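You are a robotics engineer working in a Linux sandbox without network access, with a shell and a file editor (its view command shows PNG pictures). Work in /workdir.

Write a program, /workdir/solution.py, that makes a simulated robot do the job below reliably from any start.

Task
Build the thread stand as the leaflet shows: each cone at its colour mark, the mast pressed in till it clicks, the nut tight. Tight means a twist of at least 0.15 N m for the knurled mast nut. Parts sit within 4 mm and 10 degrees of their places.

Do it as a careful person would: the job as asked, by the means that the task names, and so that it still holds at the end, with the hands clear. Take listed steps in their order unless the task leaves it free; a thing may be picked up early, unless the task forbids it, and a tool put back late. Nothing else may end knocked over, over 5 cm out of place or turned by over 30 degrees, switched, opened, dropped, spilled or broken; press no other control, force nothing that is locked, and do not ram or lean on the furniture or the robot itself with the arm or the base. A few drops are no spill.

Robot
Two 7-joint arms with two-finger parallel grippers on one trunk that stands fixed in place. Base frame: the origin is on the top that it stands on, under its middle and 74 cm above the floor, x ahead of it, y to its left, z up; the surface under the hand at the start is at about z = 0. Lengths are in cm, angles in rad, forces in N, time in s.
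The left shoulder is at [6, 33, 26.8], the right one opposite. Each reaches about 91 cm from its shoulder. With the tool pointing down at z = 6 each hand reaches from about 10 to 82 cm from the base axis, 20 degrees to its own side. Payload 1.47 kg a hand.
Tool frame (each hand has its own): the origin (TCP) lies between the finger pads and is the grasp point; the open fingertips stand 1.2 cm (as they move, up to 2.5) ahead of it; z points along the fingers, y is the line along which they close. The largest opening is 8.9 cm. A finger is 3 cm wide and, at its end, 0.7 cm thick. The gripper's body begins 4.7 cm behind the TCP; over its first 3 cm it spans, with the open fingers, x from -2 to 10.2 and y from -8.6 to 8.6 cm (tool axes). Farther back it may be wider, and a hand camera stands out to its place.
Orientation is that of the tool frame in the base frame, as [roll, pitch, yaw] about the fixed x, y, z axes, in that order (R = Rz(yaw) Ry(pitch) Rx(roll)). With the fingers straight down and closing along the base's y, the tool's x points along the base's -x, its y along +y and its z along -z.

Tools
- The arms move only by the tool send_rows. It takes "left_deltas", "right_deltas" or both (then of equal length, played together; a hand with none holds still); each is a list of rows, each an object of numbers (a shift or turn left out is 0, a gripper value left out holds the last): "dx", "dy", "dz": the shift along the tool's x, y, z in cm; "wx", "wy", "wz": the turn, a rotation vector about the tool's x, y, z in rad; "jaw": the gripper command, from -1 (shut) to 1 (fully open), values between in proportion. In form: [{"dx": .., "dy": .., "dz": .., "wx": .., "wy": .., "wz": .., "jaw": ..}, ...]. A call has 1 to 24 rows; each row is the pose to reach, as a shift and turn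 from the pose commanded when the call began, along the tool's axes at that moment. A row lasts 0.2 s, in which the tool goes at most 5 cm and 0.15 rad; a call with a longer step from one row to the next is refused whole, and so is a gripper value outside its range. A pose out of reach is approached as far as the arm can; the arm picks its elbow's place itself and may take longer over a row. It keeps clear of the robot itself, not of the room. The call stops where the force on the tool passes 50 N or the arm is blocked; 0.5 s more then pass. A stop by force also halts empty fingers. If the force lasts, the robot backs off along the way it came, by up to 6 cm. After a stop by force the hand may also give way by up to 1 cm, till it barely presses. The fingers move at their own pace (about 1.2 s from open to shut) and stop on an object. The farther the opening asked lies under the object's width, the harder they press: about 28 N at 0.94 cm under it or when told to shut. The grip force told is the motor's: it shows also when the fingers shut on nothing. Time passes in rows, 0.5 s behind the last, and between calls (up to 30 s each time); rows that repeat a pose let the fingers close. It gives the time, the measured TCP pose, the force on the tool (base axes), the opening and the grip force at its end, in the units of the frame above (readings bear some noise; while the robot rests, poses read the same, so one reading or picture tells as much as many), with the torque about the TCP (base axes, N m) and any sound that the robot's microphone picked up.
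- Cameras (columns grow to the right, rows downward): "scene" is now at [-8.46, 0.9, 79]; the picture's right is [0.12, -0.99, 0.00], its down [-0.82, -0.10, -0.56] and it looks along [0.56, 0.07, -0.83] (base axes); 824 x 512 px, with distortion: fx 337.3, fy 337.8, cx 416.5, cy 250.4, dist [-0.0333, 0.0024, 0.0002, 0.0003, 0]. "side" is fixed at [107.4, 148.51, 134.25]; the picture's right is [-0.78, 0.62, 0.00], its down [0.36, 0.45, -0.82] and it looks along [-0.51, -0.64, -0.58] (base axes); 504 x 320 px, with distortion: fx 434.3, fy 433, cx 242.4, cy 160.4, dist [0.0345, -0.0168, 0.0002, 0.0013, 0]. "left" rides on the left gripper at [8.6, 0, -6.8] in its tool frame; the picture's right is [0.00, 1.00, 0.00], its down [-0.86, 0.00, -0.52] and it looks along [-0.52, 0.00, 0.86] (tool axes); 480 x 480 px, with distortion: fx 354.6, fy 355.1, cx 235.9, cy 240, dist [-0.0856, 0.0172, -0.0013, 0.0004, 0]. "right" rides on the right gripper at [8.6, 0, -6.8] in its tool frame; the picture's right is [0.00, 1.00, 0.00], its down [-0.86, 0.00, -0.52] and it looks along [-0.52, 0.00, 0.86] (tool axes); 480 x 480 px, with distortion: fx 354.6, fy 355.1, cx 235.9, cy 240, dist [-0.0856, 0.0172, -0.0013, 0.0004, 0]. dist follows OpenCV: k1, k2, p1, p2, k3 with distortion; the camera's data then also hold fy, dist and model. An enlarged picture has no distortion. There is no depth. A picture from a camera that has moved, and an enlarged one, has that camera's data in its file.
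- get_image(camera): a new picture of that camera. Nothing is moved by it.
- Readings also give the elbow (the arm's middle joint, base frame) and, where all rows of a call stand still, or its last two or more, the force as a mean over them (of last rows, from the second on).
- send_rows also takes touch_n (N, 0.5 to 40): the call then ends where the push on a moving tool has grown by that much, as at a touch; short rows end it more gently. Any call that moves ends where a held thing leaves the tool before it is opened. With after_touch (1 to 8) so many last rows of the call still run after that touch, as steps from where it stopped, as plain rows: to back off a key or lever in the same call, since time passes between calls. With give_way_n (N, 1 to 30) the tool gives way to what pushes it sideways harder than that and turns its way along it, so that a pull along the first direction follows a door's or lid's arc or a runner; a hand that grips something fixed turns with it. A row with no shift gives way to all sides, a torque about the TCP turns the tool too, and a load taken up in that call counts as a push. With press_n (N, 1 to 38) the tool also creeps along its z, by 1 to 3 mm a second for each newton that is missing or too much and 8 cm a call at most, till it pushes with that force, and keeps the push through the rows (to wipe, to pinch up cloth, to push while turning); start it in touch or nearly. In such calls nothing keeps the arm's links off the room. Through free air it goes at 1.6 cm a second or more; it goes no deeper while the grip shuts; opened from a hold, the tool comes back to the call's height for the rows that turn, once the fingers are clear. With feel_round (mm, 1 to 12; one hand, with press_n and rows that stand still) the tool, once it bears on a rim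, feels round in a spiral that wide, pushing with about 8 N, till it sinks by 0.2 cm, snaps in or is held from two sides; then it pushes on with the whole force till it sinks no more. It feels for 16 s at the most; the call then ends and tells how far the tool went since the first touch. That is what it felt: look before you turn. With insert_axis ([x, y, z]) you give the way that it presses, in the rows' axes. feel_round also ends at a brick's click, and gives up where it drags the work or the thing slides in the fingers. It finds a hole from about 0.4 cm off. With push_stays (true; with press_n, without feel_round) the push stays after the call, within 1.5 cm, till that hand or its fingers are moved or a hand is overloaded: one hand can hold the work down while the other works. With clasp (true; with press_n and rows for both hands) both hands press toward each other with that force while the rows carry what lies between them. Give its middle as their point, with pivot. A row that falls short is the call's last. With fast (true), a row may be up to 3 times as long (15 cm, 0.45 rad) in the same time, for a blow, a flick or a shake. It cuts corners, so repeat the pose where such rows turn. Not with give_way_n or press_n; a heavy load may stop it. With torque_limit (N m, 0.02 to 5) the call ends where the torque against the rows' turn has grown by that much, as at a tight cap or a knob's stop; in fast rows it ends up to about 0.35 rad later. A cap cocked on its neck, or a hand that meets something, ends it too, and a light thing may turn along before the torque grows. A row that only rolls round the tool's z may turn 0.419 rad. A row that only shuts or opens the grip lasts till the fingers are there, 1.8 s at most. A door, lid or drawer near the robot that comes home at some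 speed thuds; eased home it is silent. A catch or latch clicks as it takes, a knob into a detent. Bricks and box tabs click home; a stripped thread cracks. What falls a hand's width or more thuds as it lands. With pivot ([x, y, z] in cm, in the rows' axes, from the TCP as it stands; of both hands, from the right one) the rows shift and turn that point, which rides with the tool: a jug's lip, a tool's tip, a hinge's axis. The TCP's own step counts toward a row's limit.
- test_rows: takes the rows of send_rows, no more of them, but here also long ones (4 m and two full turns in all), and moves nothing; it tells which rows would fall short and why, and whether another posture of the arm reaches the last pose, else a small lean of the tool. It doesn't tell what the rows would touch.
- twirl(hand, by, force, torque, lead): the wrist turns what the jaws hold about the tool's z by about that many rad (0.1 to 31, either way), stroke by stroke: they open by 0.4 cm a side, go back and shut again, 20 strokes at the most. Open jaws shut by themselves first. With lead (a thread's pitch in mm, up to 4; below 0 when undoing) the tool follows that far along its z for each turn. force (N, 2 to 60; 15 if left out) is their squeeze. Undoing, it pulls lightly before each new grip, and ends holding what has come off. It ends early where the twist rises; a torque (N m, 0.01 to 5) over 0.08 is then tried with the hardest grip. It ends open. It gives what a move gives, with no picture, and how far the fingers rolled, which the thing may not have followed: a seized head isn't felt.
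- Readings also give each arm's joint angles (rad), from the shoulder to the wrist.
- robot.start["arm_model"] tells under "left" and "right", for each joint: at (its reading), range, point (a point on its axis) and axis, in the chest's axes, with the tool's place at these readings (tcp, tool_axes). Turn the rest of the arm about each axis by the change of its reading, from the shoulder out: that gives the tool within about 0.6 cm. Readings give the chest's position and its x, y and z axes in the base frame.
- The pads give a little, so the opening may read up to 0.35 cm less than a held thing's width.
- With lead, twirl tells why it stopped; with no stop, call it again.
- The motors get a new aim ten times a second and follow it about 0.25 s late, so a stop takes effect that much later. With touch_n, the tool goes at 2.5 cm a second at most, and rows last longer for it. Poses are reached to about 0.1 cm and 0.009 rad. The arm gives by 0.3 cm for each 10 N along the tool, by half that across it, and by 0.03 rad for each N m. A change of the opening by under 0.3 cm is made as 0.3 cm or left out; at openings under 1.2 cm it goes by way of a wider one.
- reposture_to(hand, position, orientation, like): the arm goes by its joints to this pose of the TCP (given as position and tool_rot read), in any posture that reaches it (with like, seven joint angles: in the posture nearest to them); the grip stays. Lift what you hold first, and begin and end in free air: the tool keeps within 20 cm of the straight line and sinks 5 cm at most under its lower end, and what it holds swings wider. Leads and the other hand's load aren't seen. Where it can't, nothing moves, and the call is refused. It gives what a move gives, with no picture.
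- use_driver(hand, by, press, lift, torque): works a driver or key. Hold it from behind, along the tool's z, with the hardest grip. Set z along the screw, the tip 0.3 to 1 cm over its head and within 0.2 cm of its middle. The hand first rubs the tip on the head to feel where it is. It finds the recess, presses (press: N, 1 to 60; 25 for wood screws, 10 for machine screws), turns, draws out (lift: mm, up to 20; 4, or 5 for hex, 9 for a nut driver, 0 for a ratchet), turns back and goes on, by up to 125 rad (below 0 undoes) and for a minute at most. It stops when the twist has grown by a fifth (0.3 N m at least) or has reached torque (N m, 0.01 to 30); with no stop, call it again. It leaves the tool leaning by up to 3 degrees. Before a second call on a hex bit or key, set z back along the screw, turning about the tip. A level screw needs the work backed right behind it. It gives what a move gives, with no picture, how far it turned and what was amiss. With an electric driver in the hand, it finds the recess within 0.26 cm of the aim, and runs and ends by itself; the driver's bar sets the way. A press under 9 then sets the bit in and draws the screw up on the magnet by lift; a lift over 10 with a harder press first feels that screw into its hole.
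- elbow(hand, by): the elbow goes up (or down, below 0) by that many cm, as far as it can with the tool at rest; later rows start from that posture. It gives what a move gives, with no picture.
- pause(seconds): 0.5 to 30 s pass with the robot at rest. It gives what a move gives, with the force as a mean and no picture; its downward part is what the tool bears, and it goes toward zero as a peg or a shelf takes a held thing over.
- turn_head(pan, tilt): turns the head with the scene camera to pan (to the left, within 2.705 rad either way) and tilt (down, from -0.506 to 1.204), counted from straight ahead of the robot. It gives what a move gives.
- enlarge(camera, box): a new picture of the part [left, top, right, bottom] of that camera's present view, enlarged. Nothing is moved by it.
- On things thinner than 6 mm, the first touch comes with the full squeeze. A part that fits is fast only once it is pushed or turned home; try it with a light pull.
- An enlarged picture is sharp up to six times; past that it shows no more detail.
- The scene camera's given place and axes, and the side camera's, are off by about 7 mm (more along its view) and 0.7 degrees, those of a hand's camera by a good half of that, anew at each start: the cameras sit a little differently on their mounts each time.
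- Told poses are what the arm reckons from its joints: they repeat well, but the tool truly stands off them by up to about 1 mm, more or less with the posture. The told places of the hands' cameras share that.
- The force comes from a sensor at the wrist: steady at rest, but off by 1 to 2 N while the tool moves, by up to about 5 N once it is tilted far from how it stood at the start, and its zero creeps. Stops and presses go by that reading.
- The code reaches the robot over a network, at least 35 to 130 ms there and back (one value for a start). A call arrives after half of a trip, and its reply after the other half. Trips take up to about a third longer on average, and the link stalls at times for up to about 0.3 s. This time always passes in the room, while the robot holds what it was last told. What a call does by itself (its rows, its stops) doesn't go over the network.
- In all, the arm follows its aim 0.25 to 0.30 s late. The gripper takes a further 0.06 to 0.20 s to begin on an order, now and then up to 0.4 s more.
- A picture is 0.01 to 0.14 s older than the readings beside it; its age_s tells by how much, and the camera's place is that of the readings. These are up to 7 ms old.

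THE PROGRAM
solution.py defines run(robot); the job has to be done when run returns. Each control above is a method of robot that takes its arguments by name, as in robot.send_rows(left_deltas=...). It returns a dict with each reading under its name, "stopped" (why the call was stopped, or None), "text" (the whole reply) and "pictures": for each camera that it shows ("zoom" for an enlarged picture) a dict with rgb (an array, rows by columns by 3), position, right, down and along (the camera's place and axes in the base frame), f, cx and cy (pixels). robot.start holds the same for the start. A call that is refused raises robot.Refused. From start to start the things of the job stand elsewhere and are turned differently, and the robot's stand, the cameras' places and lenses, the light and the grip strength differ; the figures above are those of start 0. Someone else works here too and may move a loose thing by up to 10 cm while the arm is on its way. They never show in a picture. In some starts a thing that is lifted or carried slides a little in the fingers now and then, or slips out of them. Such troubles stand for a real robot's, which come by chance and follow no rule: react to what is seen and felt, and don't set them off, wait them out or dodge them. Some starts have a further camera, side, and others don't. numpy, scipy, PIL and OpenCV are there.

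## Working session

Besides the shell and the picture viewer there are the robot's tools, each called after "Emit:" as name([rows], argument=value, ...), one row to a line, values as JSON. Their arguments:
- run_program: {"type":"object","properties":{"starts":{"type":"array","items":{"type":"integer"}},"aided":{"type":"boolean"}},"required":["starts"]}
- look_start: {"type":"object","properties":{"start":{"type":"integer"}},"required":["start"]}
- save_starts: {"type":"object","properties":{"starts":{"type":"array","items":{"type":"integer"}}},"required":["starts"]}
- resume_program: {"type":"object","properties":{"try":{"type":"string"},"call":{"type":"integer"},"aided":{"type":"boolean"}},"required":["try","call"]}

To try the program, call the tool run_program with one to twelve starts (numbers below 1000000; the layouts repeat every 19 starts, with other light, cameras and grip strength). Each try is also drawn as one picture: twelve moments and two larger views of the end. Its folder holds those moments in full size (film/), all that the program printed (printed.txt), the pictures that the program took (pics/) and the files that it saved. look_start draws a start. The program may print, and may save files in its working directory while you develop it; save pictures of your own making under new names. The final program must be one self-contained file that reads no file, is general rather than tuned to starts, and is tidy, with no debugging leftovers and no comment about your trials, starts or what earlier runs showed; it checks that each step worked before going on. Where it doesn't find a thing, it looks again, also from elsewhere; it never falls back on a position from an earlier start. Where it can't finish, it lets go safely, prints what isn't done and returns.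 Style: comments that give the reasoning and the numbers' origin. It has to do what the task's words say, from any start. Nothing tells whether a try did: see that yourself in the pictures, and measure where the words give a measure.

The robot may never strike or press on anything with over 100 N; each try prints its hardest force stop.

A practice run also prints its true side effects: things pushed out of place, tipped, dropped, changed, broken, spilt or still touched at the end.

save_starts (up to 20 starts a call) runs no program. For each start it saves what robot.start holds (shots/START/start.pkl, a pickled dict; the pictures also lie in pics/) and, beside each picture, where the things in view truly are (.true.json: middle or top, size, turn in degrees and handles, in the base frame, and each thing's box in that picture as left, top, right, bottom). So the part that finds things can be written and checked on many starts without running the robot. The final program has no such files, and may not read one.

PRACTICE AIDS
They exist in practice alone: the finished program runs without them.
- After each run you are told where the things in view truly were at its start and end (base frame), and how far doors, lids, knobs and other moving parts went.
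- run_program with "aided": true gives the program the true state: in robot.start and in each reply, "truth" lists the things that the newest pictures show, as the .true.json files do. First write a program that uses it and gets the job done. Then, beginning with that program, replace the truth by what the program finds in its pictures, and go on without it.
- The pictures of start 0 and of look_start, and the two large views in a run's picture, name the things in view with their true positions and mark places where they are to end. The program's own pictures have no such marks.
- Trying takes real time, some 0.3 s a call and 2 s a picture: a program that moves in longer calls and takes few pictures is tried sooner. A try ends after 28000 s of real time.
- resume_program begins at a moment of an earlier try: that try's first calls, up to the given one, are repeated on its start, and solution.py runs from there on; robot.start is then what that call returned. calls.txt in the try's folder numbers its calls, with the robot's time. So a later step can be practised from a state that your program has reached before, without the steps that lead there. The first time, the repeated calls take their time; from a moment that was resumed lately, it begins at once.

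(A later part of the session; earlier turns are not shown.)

Emit:
run_program(starts=[115,117,118,119])

```text
start 115: the program ran to its end; ended at 1382 s after 654 calls; force stops 0; side effects: none; picture: runs/031_start115/film.png
truly, at the start (base frame, cm): thread stand base middle [52.7, 1.9, 1.8], turned 154.0 degrees; spool pin middle [36.8, -37.4, 5.7], turned 92.0 degrees; white cone saucer middle [58.3, -38.5, 1.8], turned 156.0 degrees; black cone holder middle [34.5, -12.1, 1.1], turned 10.0 degrees; red thread cone middle [35.5, 38.9, 5.3], turned -127.0 degrees; spool pin middle [36.5, -31.0, 5.7], turned 92.0 degrees; white cone saucer middle [56.8, -29.7, 1.8], turned -50.0 degrees; black cone holder middle [63.8, -13.1, 1.1], turned -82.0 degrees; yellow thread cone middle [39.8, 23.8, 5.3], turned 36.0 degrees; spool pin middle [36.2, -24.6, 5.7], turned 92.0 degrees; white cone saucer middle [43.9, -40.4, 1.7], turned -71.0 degrees; black cone holder middle [41.5, -25.0, 2.9], turned -172.0 degrees; teal thread cone middle [43.5, 46.2, 5.3], turned 105.0 degrees; spool pin middle [36.0, -18.2, 5.7], turned 92.0 degrees; white cone saucer middle [45.2, -16.7, 1.8], turned -3.0 degrees; black cone holder middle [33.6, -35.1, 2.9], turned 11.0 degrees
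truly, at the end (base frame, cm): thread stand base middle [52.7, 1.9, 1.8], turned 154.0 degrees; spool pin middle [62.4, -3.4, 5.3], turned 143.0 degrees; white cone saucer middle [48.2, 3.5, 2.7], turned -169.0 degrees; black cone holder middle [48.3, 3.5, 4.1], turned 44.0 degrees; red thread cone middle [62.2, -3.5, 6.5], turned 135.0 degrees; spool pin middle [56.7, -0.6, 5.3], turned 139.0 degrees; white cone saucer middle [42.5, 6.3, 2.7], turned -16.0 degrees; black cone holder middle [42.6, 6.3, 4.1], turned -129.0 degrees; yellow thread cone middle [56.7, -0.6, 6.5], turned 10.0 degrees; spool pin middle [48.2, 3.5, 5.3], turned 124.0 degrees; white cone saucer middle [62.3, -3.4, 2.7], turned -24.0 degrees; black cone holder middle [56.7, -0.6, 4.1], turned -139.0 degrees; teal thread cone middle [48.2, 3.5, 6.5], turned 64.0 degrees; spool pin middle [42.6, 6.2, 5.3], turned 125.0 degrees; white cone saucer middle [56.7, -0.6, 2.7], turned 15.0 degrees; black cone holder middle [62.3, -3.4, 4.1], turned 31.0 degrees
Trouble: the holder is no longer where it was.
Trouble: no grasp brings the guide to its place.
The thread stand is built.

start 117: the program ran to its end; ended at 1230 s after 614 calls; force stops 0; side effects: none; picture: runs/031_start117/film.png
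truly, at the start (base frame, cm): thread stand base middle [50.1, 2.6, 1.8], turned -81.0 degrees; spool pin middle [36.4, -39.7, 5.7], turned 95.0 degrees; white cone saucer middle [57.1, -40.2, 1.8], turned 175.0 degrees; black cone holder middle [41.7, -27.2, 2.9], turned -140.0 degrees; red thread cone middle [35.0, 40.1, 5.3], turned 60.0 degrees; spool pin middle [35.9, -33.3, 5.7], turned 95.0 degrees; white cone saucer middle [56.9, -30.7, 1.8], turned 167.0 degrees; black cone holder middle [47.1, -34.6, 2.9], turned 23.0 degrees; yellow thread cone middle [37.3, 31.5, 5.3], turned -61.0 degrees; spool pin middle [35.4, -26.9, 5.7], turned 95.0 degrees; white cone saucer middle [56.4, -19.9, 1.8], turned 95.0 degrees; black cone holder middle [49.8, -26.8, 2.9], turned 163.0 degrees; teal thread cone middle [48.4, 44.2, 5.3], turned -11.0 degrees; spool pin middle [34.9, -20.5, 5.7], turned 95.0 degrees; white cone saucer middle [47.9, -20.6, 1.8], turned 95.0 degrees; black cone holder middle [46.2, -39.6, 2.9], turned -32.0 degrees
truly, at the end (base frame, cm): thread stand base middle [50.1, 2.6, 1.8], turned -81.0 degrees; spool pin middle [49.0, 13.5, 5.3], turned 129.0 degrees; white cone saucer middle [49.0, 13.5, 2.7], turned -119.0 degrees; black cone holder middle [49.9, 7.3, 4.1], turned -115.0 degrees; red thread cone middle [49.0, 13.5, 6.5], turned 24.0 degrees; spool pin middle [49.9, 7.3, 5.3], turned 144.0 degrees; white cone saucer middle [49.9, 7.3, 2.7], turned 145.0 degrees; black cone holder middle [51.3, -2.0, 4.1], turned 51.0 degrees; yellow thread cone middle [49.9, 7.2, 6.5], turned -81.0 degrees; spool pin middle [51.3, -2.0, 5.3], turned 129.0 degrees; white cone saucer middle [52.3, -8.3, 2.7], turned 75.0 degrees; black cone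 holder middle [49.0, 13.5, 4.1], turned -159.0 degrees; teal thread cone middle [51.4, -2.1, 6.5], turned -62.0 degrees; spool pin middle [52.3, -8.2, 5.3], turned 113.0 degrees; white cone saucer middle [51.4, -2.0, 2.7], turned 119.0 degrees; black cone holder middle [52.3, -8.2, 4.1], turned 7.0 degrees
Trouble: the left arm was stopped on its way: stopped (left hand): the arm was blocked; the commanded pose is now the measured one.
Trouble: the mast slipped out of the left hand.
The thread stand is built.

start 118: the program ran to its end; ended at 660 s after 328 calls; force stops 0; side effects: none; picture: runs/031_start118/film.png
truly, at the start (base frame, cm): thread stand base middle [48.2, -13.1, 1.8], turned -180.0 degrees; spool pin middle [37.8, -49.3, 5.7], turned 92.0 degrees; white cone saucer middle [63.8, -51.4, 1.6], turned 9.0 degrees; black cone holder middle [43.5, -46.4, 2.9], turned 3.0 degrees; red thread cone middle [41.0, 29.4, 5.3], turned 7.0 degrees; spool pin middle [37.5, -42.9, 5.7], turned 92.0 degrees; white cone saucer middle [57.4, -41.9, 1.8], turned 17.0 degrees; black cone holder middle [30.4, -38.7, 1.1], turned -82.0 degrees; yellow thread cone middle [39.3, 18.2, 5.3], turned -180.0 degrees; spool pin middle [37.3, -36.5, 5.7], turned 92.0 degrees; white cone saucer middle [62.8, -31.4, 1.7], turned -61.0 degrees; black cone holder middle [30.7, -48.4, 1.1], turned -110.0 degrees; teal thread cone middle [44.5, 35.7, 5.3], turned 93.0 degrees; spool pin middle [37.0, -30.1, 5.7], turned 92.0 degrees; white cone saucer middle [50.3, -33.7, 1.8], turned -29.0 degrees; black cone holder middle [43.7, -29.5, 2.9], turned 173.0 degrees
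truly, at the end (base frame, cm): thread stand base middle [48.2, -13.1, 1.8], turned -180.0 degrees; spool pin middle [59.2, -13.6, 5.3], turned 135.0 degrees; white cone saucer middle [63.8, -51.4, 1.6], turned 9.0 degrees; black cone holder middle [43.5, -46.4, 2.9], turned 3.0 degrees; red thread cone middle [41.0, 29.4, 5.3], turned 7.0 degrees; spool pin middle [52.9, -13.6, 5.3], turned 121.0 degrees; white cone saucer middle [57.4, -41.9, 1.8], turned 17.0 degrees; black cone holder middle [30.4, -38.7, 1.1], turned -82.0 degrees; yellow thread cone middle [39.3, 18.2, 5.3], turned -180.0 degrees; spool pin middle [43.7, -13.4, 5.3], turned 121.0 degrees; white cone saucer middle [62.8, -31.4, 1.7], turned -61.0 degrees; black cone holder middle [30.7, -48.4, 1.1], turned -110.0 degrees; teal thread cone middle [44.5, 35.7, 5.3], turned 93.0 degrees; spool pin middle [42.6, -14.9, 2.6], turned 77.0 degrees; white cone saucer middle [50.3, -33.7, 1.8], turned -29.0 degrees; black cone holder middle [43.7, -29.5, 2.9], turned 173.0 degrees
Trouble: the pin isn't seen at its place.
Trouble: no grasp brings the pin to its place.
Trouble: no grasp brings the pin to its place.
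Trouble: no grasp brings the pin to its place.
Trouble: no grasp brings the pin to its place.
Trouble: no grasp brings the pin to its place.
Trouble: no grasp brings the pin to its place.
Trouble: no grasp brings the pin to its place.
Trouble: no grasp brings the pin to its place.
Trouble: no grasp brings the pin to its place.
Not done: pin, saucer, saucer, saucer, saucer, holder, holder, holder, holder, red cone, yellow cone, teal cone, pink cone, mast, guide, nut, the mast's click, tightening the nut.

start 119: the program ran to its end; ended at 1210 s after 586 calls; force stops 0; side effects: none; picture: runs/031_start119/film.png
truly, at the start (base frame, cm): thread stand base middle [46.9, 2.3, 1.8], turned -20.0 degrees; spool pin middle [37.7, -37.6, 5.7], turned 85.0 degrees; white cone saucer middle [61.1, -38.4, 1.8], turned -58.0 degrees; black cone holder middle [31.8, -26.8, 1.1], turned -118.0 degrees; red thread cone middle [38.0, 37.3, 5.3], turned 90.0 degrees; spool pin middle [38.3, -31.3, 5.7], turned 85.0 degrees; white cone saucer middle [62.0, -29.2, 1.8], turned -77.0 degrees; black cone holder middle [55.1, -19.1, 2.9], turned -136.0 degrees; yellow thread cone middle [38.6, 15.4, 1.8], turned -20.0 degrees; spool pin middle [38.8, -24.9, 5.7], turned 85.0 degrees; white cone saucer middle [44.1, -33.7, 1.8], turned 148.0 degrees; black cone holder middle [46.8, -40.4, 2.9], turned -108.0 degrees; teal thread cone middle [45.0, 43.9, 5.3], turned 90.0 degrees; spool pin middle [39.4, -18.5, 5.7], turned 85.0 degrees; white cone saucer middle [47.6, -20.5, 1.8], turned 127.0 degrees; black cone holder middle [51.7, -31.4, 2.9], turned -55.0 degrees
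truly, at the end (base frame, cm): thread stand base middle [46.9, 2.3, 1.8], turned -20.0 degrees; spool pin middle [36.7, 6.5, 5.3], turned 146.0 degrees; white cone saucer middle [51.5, 1.2, 2.7], turned -29.0 degrees; black cone holder middle [57.4, -0.9, 4.1], turned 86.0 degrees; red thread cone middle [36.7, 6.4, 6.5], turned 55.0 degrees; spool pin middle [42.6, 4.3, 5.3], turned 129.0 degrees; white cone saucer middle [57.4, -1.0, 2.7], turned -52.0 degrees; black cone holder middle [42.7, 4.4, 4.1], turned -110.0 degrees; yellow thread cone middle [42.6, 4.5, 6.5], turned -91.0 degrees; spool pin middle [51.5, 1.2, 5.3], turned 115.0 degrees; white cone saucer middle [42.5, 4.3, 2.7], turned -173.0 degrees; black cone holder middle [51.4, 1.2, 4.1], turned -67.0 degrees; teal thread cone middle [51.5, 1.2, 6.5], turned 40.0 degrees; spool pin middle [57.4, -1.0, 5.3], turned 101.0 degrees; white cone saucer middle [36.7, 6.5, 2.7], turned 167.0 degrees; black cone holder middle [36.7, 6.5, 4.1], turned -15.0 degrees
The thread stand is built.
```

```bash
cd /workdir; for s in 115 117 118 119; do ls runs/031_start$s/pics | wc -l; stat -c '%y %n' runs/031_start$s/{solution.py,printed.txt,calls.txt}; done; ls runs/031_start118; sed -n 1,200p runs/031_start118/calls.txt | cut -c1-220
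```

```text
270
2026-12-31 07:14:12.118789854 +0000 runs/031_start115/solution.py
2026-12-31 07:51:15.294897556 +0000 runs/031_start115/printed.txt
1970-01-01 00:00:00.000000000 +0000 runs/031_start115/calls.txt
250
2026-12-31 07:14:12.301377175 +0000 runs/031_start117/solution.py
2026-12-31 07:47:53.276608954 +0000 runs/031_start117/printed.txt
1970-01-01 00:00:00.000000000 +0000 runs/031_start117/calls.txt
230
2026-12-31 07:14:06.855297451 +0000 runs/031_start118/solution.py
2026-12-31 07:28:52.187353696 +0000 runs/031_start118/printed.txt
1970-01-01 00:00:00.000000000 +0000 runs/031_start118/calls.txt
236
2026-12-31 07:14:12.239654717 +0000 runs/031_start119/solution.py
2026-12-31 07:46:49.897438137 +0000 runs/031_start119/printed.txt
1970-01-01 00:00:00.000000000 +0000 runs/031_start119/calls.txt
calls.txt
film
film.png
pics
printed.txt
solution.py
1 3.9 s reposture_to
2 6.3 s reposture_to
3 8.7 s reposture_to
4 9.9 s pause
5 10.0 s enlarge
6 10.1 s enlarge
7 10.2 s enlarge
8 13.7 s send_rows
9 15.6 s reposture_to
10 17.4 s reposture_to
11 18.6 s pause
12 18.7 s enlarge
13 23.2 s reposture_to
14 24.4 s pause
15 24.5 s enlarge
16 27.1 s reposture_to
17 28.3 s pause
18 28.4 s enlarge
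19 32.7 s reposture_to
20 33.9 s pause
21 34.0 s enlarge
22 36.7 s reposture_to
23 37.9 s pause
24 38.0 s enlarge
25 38.6 s get_image
26 40.8 s send_rows
27 42.4 s reposture_to
28 44.0 s reposture_to
29 46.6 s reposture_to
30 47.9 s pause
31 48.0 s enlarge
32 51.8 s reposture_to
33 53.0 s pause
34 53.2 s enlarge
35 55.7 s reposture_to
36 57.0 s pause
37 57.1 s enlarge
38 60.4 s reposture_to
39 61.6 s pause
40 61.8 s enlarge
41 65.9 s reposture_to
42 67.2 s pause
43 67.3 s enlarge
44 68.1 s get_image
45 70.6 s reposture_to
46 71.8 s pause
47 71.9 s enlarge
48 72.0 s enlarge
49 72.2 s enlarge
50 76.2 s reposture_to
51 77.5 s pause
52 77.6 s get_image
53 82.3 s reposture_to
54 83.5 s pause
55 83.6 s get_image
56 86.4 s reposture_to
57 87.6 s pause
58 87.7 s get_image
59 91.6 s reposture_to
60 93.3 s reposture_to
61 94.5 s pause
62 94.7 s get_image
63 98.6 s reposture_to
64 99.8 s pause
65 99.9 s get_image
66 102.6 s reposture_to
67 103.8 s pause
68 104.0 s get_image
69 135.8 s send_rows
70 139.6 s reposture_to
71 140.8 s pause
72 140.9 s enlarge
73 142.0 s send_rows
74 147.2 s send_rows
75 148.7 s send_rows
76 150.4 s send_rows
77 152.4 s send_rows
78 154.3 s reposture_to
79 155.2 s send_rows
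80 156.4 s pause
81 156.5 s enlarge
82 156.6 s enlarge
83 161.7 s send_rows
84 162.9 s pause
85 163.0 s enlarge
86 163.1 s enlarge
87 165.4 s send_rows
88 168.0 s send_rows
89 168.9 s send_rows
90 171.8 s send_rows
91 172.9 s send_rows
92 174.6 s send_rows
93 176.7 s send_rows
94 178.0 s pause
95 178.1 s enlarge
96 179.7 s send_rows
97 182.3 s reposture_to
98 183.5 s pause
99 183.6 s enlarge
100 185.5 s send_rows
101 190.8 s send_rows
102 192.2 s send_rows
103 193.9 s send_rows
104 196.0 s send_rows
105 197.6 s reposture_to
106 198.4 s send_rows
107 199.6 s pause
108 199.7 s enlarge
109 199.9 s enlarge
110 205.0 s send_rows
111 206.2 s pause
112 206.3 s enlarge
113 206.4 s enlarge
114 208.9 s send_rows
115 209.7 s send_rows
116 212.6 s send_rows
117 213.5 s send_rows
118 216.2 s send_rows
119 217.2 s send_rows
120 218.9 s send_rows
121 221.0 s send_rows
122 222.2 s pause
123 222.3 s enlarge
124 223.7 s send_rows
125 225.3 s reposture_to
126 226.5 s pause
127 226.6 s enlarge
128 227.6 s send_rows
129 232.9 s send_rows
130 234.4 s send_rows
131 236.1 s send_rows
132 238.1 s send_rows
133 240.5 s reposture_to
134 242.2 s send_rows
135 243.4 s pause
136 243.5 s enlarge
137 243.7 s enlarge
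138 249.0 s send_rows
139 250.2 s pause
140 250.3 s enlarge
141 250.4 s enlarge
142 253.3 s send_rows
143 256.0 s send_rows
144 256.9 s send_rows
145 259.6 s send_rows
146 260.9 s send_rows
147 262.4 s send_rows
148 264.5 s send_rows
149 265.7 s pause
150 265.8 s enlarge
151 267.5 s send_rows
152 269.6 s reposture_to
153 270.9 s pause
154 271.0 s enlarge
155 272.8 s send_rows
156 278.1 s send_rows
157 279.6 s send_rows
158 281.2 s send_rows
159 283.3 s send_rows
160 285.5 s reposture_to
161 287.2 s send_rows
162 288.4 s pause
163 288.5 s enlarge
164 288.7 s enlarge
165 293.9 s send_rows
166 295.1 s pause
167 295.2 s enlarge
168 295.3 s enlarge
169 298.3 s send_rows
170 301.1 s send_rows
171 303.0 s send_rows
172 304.3 s send_rows
173 305.8 s send_rows
174 308.4 s send_rows
175 309.6 s pause
176 309.8 s enlarge
177 312.1 s reposture_to
178 313.3 s pause
179 313.4 s enlarge
180 313.6 s enlarge
181 313.7 s enlarge
182 319.1 s reposture_to
183 320.3 s pause
184 320.4 s get_image
185 324.8 s reposture_to
186 326.1 s pause
187 326.2 s get_image
188 331.8 s reposture_to
189 333.1 s pause
190 333.2 s get_image
191 339.0 s reposture_to
192 340.2 s pause
193 340.3 s get_image
194 344.1 s reposture_to
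195 345.3 s pause
196 345.4 s get_image
197 348.3 s reposture_to
198 349.5 s pause
199 349.6 s get_image
200 358.9 s reposture_to
```

View /workdir/runs/031_start118/film.png

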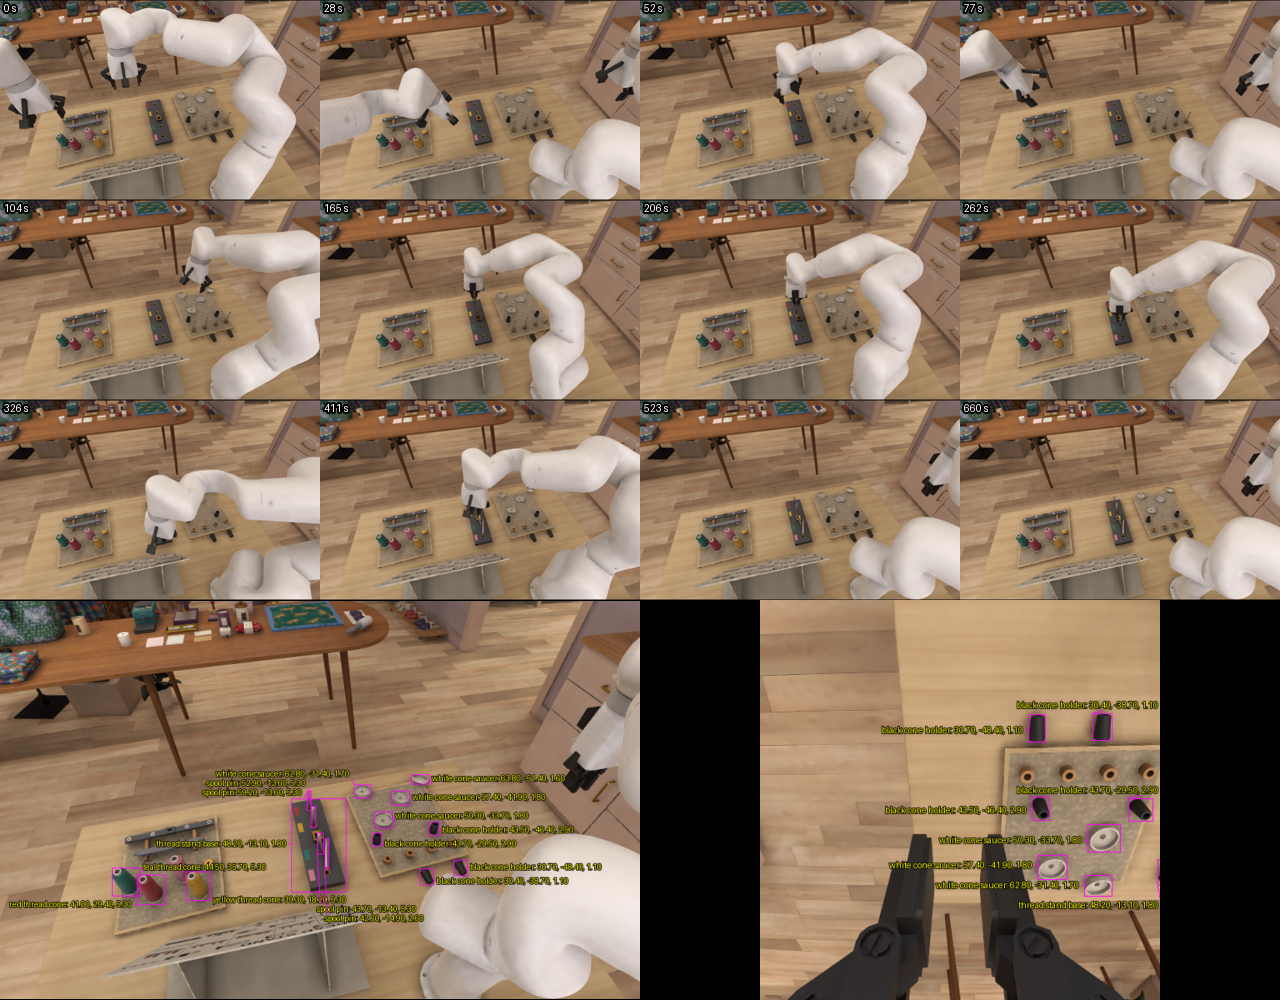

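```bash
cd /workdir && ls runs/031_start118/pics | sed -n 1,240p | grep png | tr '\n' ' '; echo; cat dev/mont.py; cat src/h_track.py
```

```text
000_left.png 000_right.png 000_scene.png 000_side.png 006_zoom.png 007_zoom.png 008_zoom.png 014_zoom.png 018_zoom.png 022_zoom.png 026_zoom.png 029_zoom.png 030_left.png 038_zoom.png 042_zoom.png 046_zoom.png 049_zoom.png 053_zoom.png 054_right.png 058_zoom.png 059_zoom.png 060_zoom.png 064_left.png 068_left.png 071_left.png 076_right.png 080_right.png 084_right.png 089_zoom.png 100_zoom.png 101_zoom.png 104_zoom.png 105_zoom.png 116_zoom.png 120_zoom.png 131_zoom.png 132_zoom.png 135_zoom.png 137_zoom.png 148_zoom.png 152_zoom.png 162_zoom.png 163_zoom.png 167_zoom.png 168_zoom.png 178_zoom.png 182_zoom.png 192_zoom.png 193_zoom.png 197_zoom.png 198_zoom.png 207_zoom.png 210_zoom.png 211_zoom.png 212_zoom.png 215_right.png 219_right.png 222_right.png 225_right.png 229_right.png 232_right.png 235_zoom.png 236_zoom.png 237_zoom.png 241_right.png 244_right.png 247_right.png 251_zoom.png 252_zoom.png 253_zoom.png 256_right.png 259_right.png 263_right.png 266_zoom.png 267_zoom.png 268_zoom.png 272_right.png 275_right.png 278_right.png 281_zoom.png 282_zoom.png 283_zoom.png 287_right.png 290_right.png 293_right.png 298_zoom.png 299_zoom.png 300_zoom.png 303_right.png 306_right.png 309_right.png 313_zoom.png 314_zoom.png 315_zoom.png 318_right.png 321_right.png 324_right.png 328_zoom.png 329_zoom.png 330_zoom.png 333_right.png 336_right.png 339_right.png 343_zoom.png 344_zoom.png 345_zoom.png 348_right.png 351_right.png 354_right.png 359_zoom.png 360_zoom.png 361_zoom.png 364_right.png 367_right.png 370_right.png 
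import sys,glob,cv2,numpy as np,os
# usage: mont.py run cols size n1 n2 ...
run=sys.argv[1]; cols=int(sys.argv[2]); size=int(sys.argv[3])
d=glob.glob(f'/workdir/runs/{int(run):03d}_*')[0]
ims=[]
for n in sys.argv[4:]:
    f=[x for x in glob.glob(f'{d}/pics/{int(n):03d}_*.png')][0]
    im=cv2.imread(f); s=size/max(im.shape[:2]); im=cv2.resize(im,None,fx=s,fy=s,interpolation=cv2.INTER_AREA if s<1 else cv2.INTER_CUBIC)
    c=np.zeros((size,size,3),np.uint8); c[:im.shape[0],:im.shape[1]]=im[:size,:size]
    cv2.putText(c,n,(3,16),0,0.55,(0,0,255),2); ims.append(c)
while len(ims)%cols: ims.append(np.zeros_like(ims[0]))
cv2.imwrite('/workdir/tmp/m.jpg',np.vstack([np.hstack(ims[i:i+cols]) for i in range(0,len(ims),cols)]),[1,92])


# ---------------------------------------------------------------------------
# Keeping track of where things are.
# ---------------------------------------------------------------------------

# Large and colourful parts come first, so that they are known when a small one
# is sought among them.
PARTS = Counter({**dict.fromkeys(CONE_COLOURS, 1), "saucer": 4, "holder": 4, "guide": 1, "mast": 1, "nut": 1, "pin": 4})
# The stated errors of the cameras' places (cm) and axes (rad).
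HAND_MOUNT, SCENE_MOUNT = np.repeat([0.4, 0.008], 3), np.array([0.7, 0.7, 1.0, 0.012, 0.012, 0.012])
SWEEP = [np.array([x, y, 2.0]) for y in (0, 26, -26, 52, -52) for x in (56, 38)]      # close-ups that cover the table
SEEN = 0.42            # the edge support that confirms a thing where it is expected
IN_SIGHT = 0.25        # the share of its edges that a picture has to show to tell anything


def enough(thing):
    """The edge support that confirms a loose part. A standing pin mirrors the
    felt and may reach only 0.25, a lying nut with its grooves 0.3, while an
    empty cup or the bare table stays under 0.1."""
    return {("pin", True): 0.17, ("nut", False): 0.22}.get((thing.kind, abs(thing.axis[2]) > 0.9), SEEN)


def corners(centres, half):
    """The corners of boxes round these points."""
    return (np.reshape(centres, (-1, 1, 3)) + CUBE * half).reshape(-1, 3)


def overview(rig):
    """The table in three enlarged pictures, with both arms out of the way."""
    for hand in rig.hands:
        hand.park()
    return [rig.look("scene", rig.scene_mount, corners((48.5, y, 4), (21.5, 28, 4))) for y in (40, 0, -40)]


def close_ups(hand, targets, half=None):
    """Pictures of a hand's camera from several sides; targets are (place, distance)."""
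    hand.other.park()
    views = []
    for target, distance in targets:
        try:
            hand.view_from(np.array(target, float), distance, views)
        except Trouble as trouble:
            print(trouble)
        else:
            views.append(hand.look(None if half is None else corners(target, half)))
            views[-1].blockers += [hand.load] if hand.held else []
    return views


def look_around(rig, place):
    """Three close-ups of a place, by the hand of that side unless it is full."""
    hand = max(rig.hands, key=lambda hand: np.sign(hand.model.shoulder[1]) * place[1] - 25 * bool(hand.held))
    return close_ups(hand, [((place[0] + ahead, place[1], 2), distance)
                            for ahead, distance in ((0, 38), (-5, 32), (5, 32))])


def calibrate_hand(hand, base):
    """Calibrate a hand's camera on the base, seen from five sides, which gives
    its turn, and on its own open fingers, which give its place. Gives the base
    as this hand finds it, and the pictures."""
    hand.set_opening(FULL_OPENING)
    views = close_ups(hand, [(base.middle, distance) for distance in (35, 26, 35, 26, 30)], (11, 11, 0))
    sightings = [sighting for view in views if (sighting := sight(base, view))]
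    if len(sightings) >= 3:
        bare = hand.look()
        bare.balls = None
        fingers = [(bare, Thing("fingers", hand.tool))] * 3
        base = base.at(calibrate(sightings, HAND_MOUNT, [1.5, 1.5, 0, 0.002, 0.002, 0.05], fingers) @ base.pose)
        note("calibrated", hand.name, len(sightings), hand.mount * np.repeat([10, 1000], 3), base.middle, support(fingers[0][1], [bare]), [round(support(base, [v])[0], 2) for v in views], draw=([bare], [fingers[0][1]], []))  #DEV
        if all(support(base, [view])[0] > SURE for view, _, _ in sightings):
            return base, views
    raise Trouble(f"the {hand.name} camera's pictures of the base don't agree")


def find_base(rig):
    """The base in the overview or, failing that, in close-ups across the table."""
    for place in [None] + SWEEP:
        for base in search("base", overview(rig) if place is None else look_around(rig, place)[:1], []):
            return base.at(shifted(base.pose, -base.pose[2, 3] * UP))
    raise Trouble("the base is nowhere to be seen")


def read_marks(base, views):
    """The colour of the mark at each station."""
    def merit(x, colour):
        middle = Shape(colour, marks=[rectangle((2, 0.6), (x, MARK_Y, BASE_TOP))])
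        return colouring(Thing("mark", base.pose, middle), views)

    merits = {(x, colour): merit(x, colour) for x in STATIONS for colour in CONE_COLOURS}
    return max(itertools.permutations(CONE_COLOURS),
               key=lambda order: sum(merits[pair] for pair in zip(STATIONS, order)))


def survey(rig):
    """Find the leaflet, the base, the boards and the parts, and on the way
    calibrate all three cameras. Gives the base and the order of its marks."""
    if not rig.things:
        leaflet = find_leaflet(rig.first_view) or find_leaflet(rig.look("scene", rig.scene_mount))
        if leaflet is None:
            raise Trouble("the leaflet isn't seen, so the arms can't be kept off it")
        rig.things = [leaflet]
        for hand in rig.hands:
            hand.limit_shoulder()
    base = find_base(rig)
    (by_left, from_left), (by_right, from_right) = (calibrate_hand(hand, base) for hand in rig.hands)
    base.pose = between(by_left.pose, by_right.pose, 0.5)
    wide = overview(rig)
    sightings = [sighting for view in wide if (sighting := sight(base, view))]
    if not sightings or np.linalg.norm(by_left.middle - by_right.middle) > 0.5:
        raise Trouble("the cameras don't agree on where the base is")
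    calibrate(sightings, SCENE_MOUNT)

    # The boards, as the hands see them, then fix the scene camera far from the base too.
    sightings = [(view, base, base.pose) for view, _, _ in sightings]
    boards, views = [], list(wide)
    for side in (1, -1):
        rough = find_board(wide, side)
        close = look_around(rig, rough.middle if rough else (47, 38 * side))
        board = find_board(close, side) or rough
        views += close
        boards += [board] if board else []
        sightings += [(view, board, rough.pose) for view in wide if rough and support(board, [view])[1] > 0.3]
    calibrate(sightings, SCENE_MOUNT)
    rig.things = [find_leaflet(rig.first_view) or rig.things[0], base]
    rig.things += boards + [thing for board in boards for thing in furnishings(board, views)]
    for kind, count in PARTS.items():
        add_parts(rig, kind, count, views)
    note("survey scene", rig.scene_mount * np.repeat([10, 1000], 3), "missing", missing(rig), draw=(views, rig.things[1:], []))  #DEV
    return base, read_marks(base, from_left + from_right)


def add_parts(rig, kind, count, views, around=None):
    """Seek so many more parts of a kind. Pins are first sought in their cups."""
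    things, wanted = rig.things, len(rig.things) + count

    def try_pin(place):
        pin = Thing("pin", place)
        others = hiders(pin, things)
        pin = refine(pin, views, [0.1, 0.1, 0, 0.02, 0.02, 0], others)
        if (len(things) < wanted and support(pin, views, others)[0] > enough(pin)
                and all(np.linalg.norm(other.middle - pin.middle) > 1 for other in others)):
            things.append(pin)

    for cup in [thing for thing in things if thing.kind == "cup" and kind == "pin"]:
        try_pin(cup.pose)
    if len(things) < wanted:
        things += [settled(thing, things) for thing in search(kind, views, things, wanted - len(things), around)]
    if len(things) < wanted and kind == "pin" and (place := pin_on_end(views, things)) is not None:
        try_pin(place)


def confirmed(thing, views, things):
    """Whether the pictures show a thing at its place; None if they can't tell."""
    others = hiders(thing, things)
    edges, share = support(refine(thing, views, [0.15, 0.15, 0.05, 0.02, 0.02, 0.02], others), views, others)
    note("   confirm", thing.kind, thing.middle, "%.2f %.2f" % (edges, share))  #DEV
    return edges > enough(thing) if share > IN_SIGHT else None


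def follow_stand(stand, views):
    """Find the stand again, up to 12 cm and 40 degrees from where it was."""
    base, guesses = stand[0], []
    view = max(views, key=lambda view: support(base, [view])[1])
    for yaw in np.arange(-0.7, 0.71, 0.05):
        turn = about(base.pose, (0, 0, 0, 0, 0, yaw))
        slid = slide(base.at(turn @ base.pose), view, 12, [thing.at(turn @ thing.pose) for thing in stand[1:]])
        guesses.append(slid.pose)
    scored = []
    for place in guesses + [base.pose]:
        others = [thing.at(place @ inverse(base.pose) @ thing.pose) for thing in stand[1:]]
        fit = refine(base.at(place), [view], [0.3, 0.3, 0, 0, 0, 0.03], others, (0.3, 0.2, 0.1))
        scored.append((support(fit, [view], others)[0], fit.pose))
    edges, place = max(scored, key=lambda pair: pair[0])
    note("follow stand %.2f" % edges, untwist(inverse(base.pose) @ place), draw=([view], [base.at(place)], []))  #DEV
    if edges < SEEN:
        raise Trouble("the stand is not to be seen where it was, nor near there")
    return place


def missing(rig):
    """The parts that are neither held nor known to be anywhere."""
    return PARTS - Counter(thing.kind for thing in rig.things + [hand.held for hand in rig.hands if hand.held])


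def restock(rig, stand, wide, needed):
    """Bring the loose parts up to date: forget those that the overview no
    longer shows, and seek the missing ones from close by. That starts where the
    overview hints at them and goes on to where they were last known. If none of
    the needed kind is left, it ends with a sweep of the whole table."""
    for thing in [thing for thing in rig.things if thing.kind in PARTS and thing not in stand]:
        if confirmed(thing, wide, rig.things) is False:
            rig.forget(thing)
    hints = [thing.middle for kind, count in missing(rig).items() for thing in search(kind, wide, rig.things, count)]
    places, rig.traces = hints + rig.traces, []
    unfitted = PARTS[needed] - sum(thing.kind == needed for thing in stand)
    note("restock", dict(missing(rig)), "hints", hints, "traces", places[len(hints):])  #DEV
    for number, place in enumerate(places + SWEEP):
        if not missing(rig) or (number >= len(places) and missing(rig)[needed] < max(unfitted, 1)):
            return
        close = look_around(rig, place)
        for kind, count in missing(rig).items():
            add_parts(rig, kind, count, wide + close, np.r_[place[:2], 18])
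        note("  looked round", place, "still missing", dict(missing(rig)), draw=(close, [t for t in rig.things if t.kind in PARTS], []))  #DEV


def glance(hand, thing):
    """An enlarged picture of a thing: by the hand's camera if that shows enough
    of it, else by the scene camera; None if neither does."""
    rig = hand.rig
    for camera, mount in ((hand.name, hand.mount), ("scene", rig.scene_mount)):
        view = rig.look(camera, mount, corners(apply(thing.pose, thing.shape.hull), 1.5))
        if support(thing, [view], hiders(thing, rig.things))[1] > IN_SIGHT:
            return view
    return None


def spot(hand, part):
    """A part's pose, fitted anew to one picture, or None if it isn't about
    where it was. What bears the part gives the depth that one picture lacks."""
    things, view = hand.rig.things, glance(hand, part)
    if view is None:
        return part.pose
    others = hiders(part, things)
    lean = min(0.04, 0.07 / part.shape.radius)       # a long part's is known best, and would upset its ends most
    fits = []
    for guess in (part, slide(part, view, 0.8, others)):
        rough = refine(guess, [view], [0.3, 0.3, 0.05, lean, lean, 0.1], others, (0.2, 0.12, 0.08))
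        fits.append(refine(settled(rough, things), [view], [0.3, 0.3, 0, 0, 0, 0.1], others, (0.08, 0.05)))
    seen = max(fits, key=lambda fit: support(fit, [view], others)[0])
    note("spot", part.kind, seen.middle, seen.middle - part.middle, "sup %.2f %.2f" % support(seen, [view], others), draw=([view], [seen], others))  #DEV
    return seen.pose if support(seen, [view], others)[0] > enough(seen) else None


def height_above(part, views, things):
    """How far a part stands above its place on the stand, or None if the
    pictures don't show it there."""
    others = hiders(part, things)
    fits = [refine(part.at(shifted(part.pose, rise * UP)), views, [0.1, 0.1, 0.2, 0.02, 0.02, 0.02], others)
            for rise in (0, -0.3, 0.3, 0.6, 0.9)]
    # Seen from above, a rise looks much like a shift aside, so the nearer fit is favoured.
    best = max(fits, key=lambda fit: support(fit, views, others)[0] - abs(fit.middle - part.middle) @ [0.4, 0.4, 0.2])
    note("height", part.kind, best.middle - part.middle, "sup %.2f %.2f" % support(best, views, others), draw=(views, [best], others))  #DEV
    return (best.middle - part.middle)[2] if support(best, views, others)[0] > SEEN else None


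def find_slide(hand, views, others, margin):
    """Where the load has got to, if it has slid over the pads by up to 1.5 cm
    and 20 degrees; None if that fits no better, by a margin, than where it was."""
    load, pads, guesses = hand.load, hand.tool @ pose(1.2 * UP), []

    def in_sight(guess):
        return sum(len(view.edges(guess, others)) for view in views) + 1

    def merit(guess):
        # Each edge point counts by how far it beats chance, so that hiding some
        # gains nothing. Among equals the least slide is taken.
        way = untwist(inverse(pads) @ guess.pose @ inverse(load.pose) @ pads)
        gain = (support(guess, views, others)[0] - 0.2) * in_sight(guess) / in_sight(load)
        return gain - 0.05 * np.linalg.norm(way[:3]) - 0.25 * abs(way[4])

    for angle in np.arange(-9, 10) * 0.04:
        turned = about(pads, (0, 0, 0, 0, angle, 0)) @ load.pose
        shift = best_shift([(view, load.at(turned), others) for view in views], 1.5, pads[:3, [0, 2]].T)[0]
        guesses.append(load.at(shifted(turned, shift)))
    fits = [refine(guess, views, [0.3, 0.03, 0.3, 0, 0.06, 0], others, (0.2, 0.12, 0.08, 0.05), pads[:3, :3])
            for guess in [load] + sorted(guesses, key=merit)[-6:]]
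    best = max(fits, key=merit)
    note("  slide", "%.2f %.2f" % (merit(load), merit(best)), untwist(inverse(pads) @ best.pose @ inverse(load.pose) @ pads) * np.repeat([10, 57.3], 3))  #DEV
    return best.pose if merit(best) > merit(load) + margin else None


def gauge(hand, base, target, entry, again):
    """Measure how the held part sits in the fingers, and where the base is and
    the pin or mast (target) that the part goes on. The hand's camera and the
    scene camera see them from two sides at once, so the errors of the arm and
    of the cameras' places drop out of the distance between them. entry is the
    point where the part goes in or on; again tells that the part has just been
    measured. Gives the base's pose and that point."""
    rig, load = hand.rig, hand.load
    things = [load, base] + [target] * (target is not base)
    points = np.vstack([corners(entry, 2.5)] + [apply(t.pose, t.shape.hull) for t in things if t is not base])
    views = [hand.look(points), rig.look("scene", rig.scene_mount, points)]
    others = [hiders(thing, rig.things + [load]) for thing in things]
    pads, eyes = hand.tool @ pose(1.2 * UP), [view.eye for view in views]

    # The unknowns: the load's shift and turn (0 to 5), the stand's (6 to 11),
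    # the target's play in its hole (12, 13) and the scene camera's shift.
    sigma = np.r_[0.15, 0.08, 0.15, 0.02, 0.04, 0.01, 0.3, 0.3, 0.08, 0, 0, 0.01, 0.04, 0.04, 0.3, 0.3, 0.3]

    def moves(x):
        whole = about(base.pose, x[6:12])
        return about(pads, x[:6]), whole, shifted(whole, np.r_[x[12:14], 0] * (target is not base))

    def place(x, k):
        camera, i = divmod(k, len(things))
        return shifted(eyes[camera], -camera * x[14:]), moves(x)[i] @ things[i].pose

    x = np.zeros(17)
    x[6:9] = best_shift([(views[0], base, others[1])], 0.6)[0] @ base.pose[:3, :3]
    x[14:] = best_shift([(views[1], thing.at(move @ thing.pose), hidden)
                         for thing, move, hidden in zip(things, moves(x), others)], 0.5, eyes[1][:3, :2].T)[0]
    told = views[1].told
    views[1].told = shifted(told, -x[14:])
    before = load.pose  #DEV
    # So wide a search gains up to 0.06 by mere chance, which shouldn't undo a measurement.
    if (slid := find_slide(hand, views, others[0], 0.08 * again)) is not None:
        load.pose = slid
    elif again:
        sigma[:6] /= 4
    x = fit_edges([(view, thing, hidden) for view in views for thing, hidden in zip(things, others)], place, sigma,
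                  (0.25, 0.15, 0.1, 0.06, 0.05), x)
    views[1].told = shifted(told, -x[14:])
    found = [thing.at(move @ thing.pose) for thing, move in zip(things, moves(x))]
    note("gauge", load.kind, "load", untwist(inverse(pads) @ found[0].pose @ inverse(before) @ pads) * np.repeat([10, 57.3], 3), "base", x[6:9] * 10, "%.2f" % np.degrees(x[11]), "play", x[12:14] * 10, "scene", x[14:] * 10, "sup", np.ravel([[support(t, [v], h) for t, h in zip(found, others)] for v in views]), draw=(views, found, [t for t in hiders(base, rig.things) if t not in things]))  #DEV
    for thing, hidden in zip(found, others):
        if support(thing, views, hidden)[0] < SEEN:
            raise Trouble(f"the {thing.name} is not where it should be seen")
    hand.held.pose = inverse(hand.tool) @ found[0].pose
    return found[1].pose, apply(moves(x)[2], entry)
```

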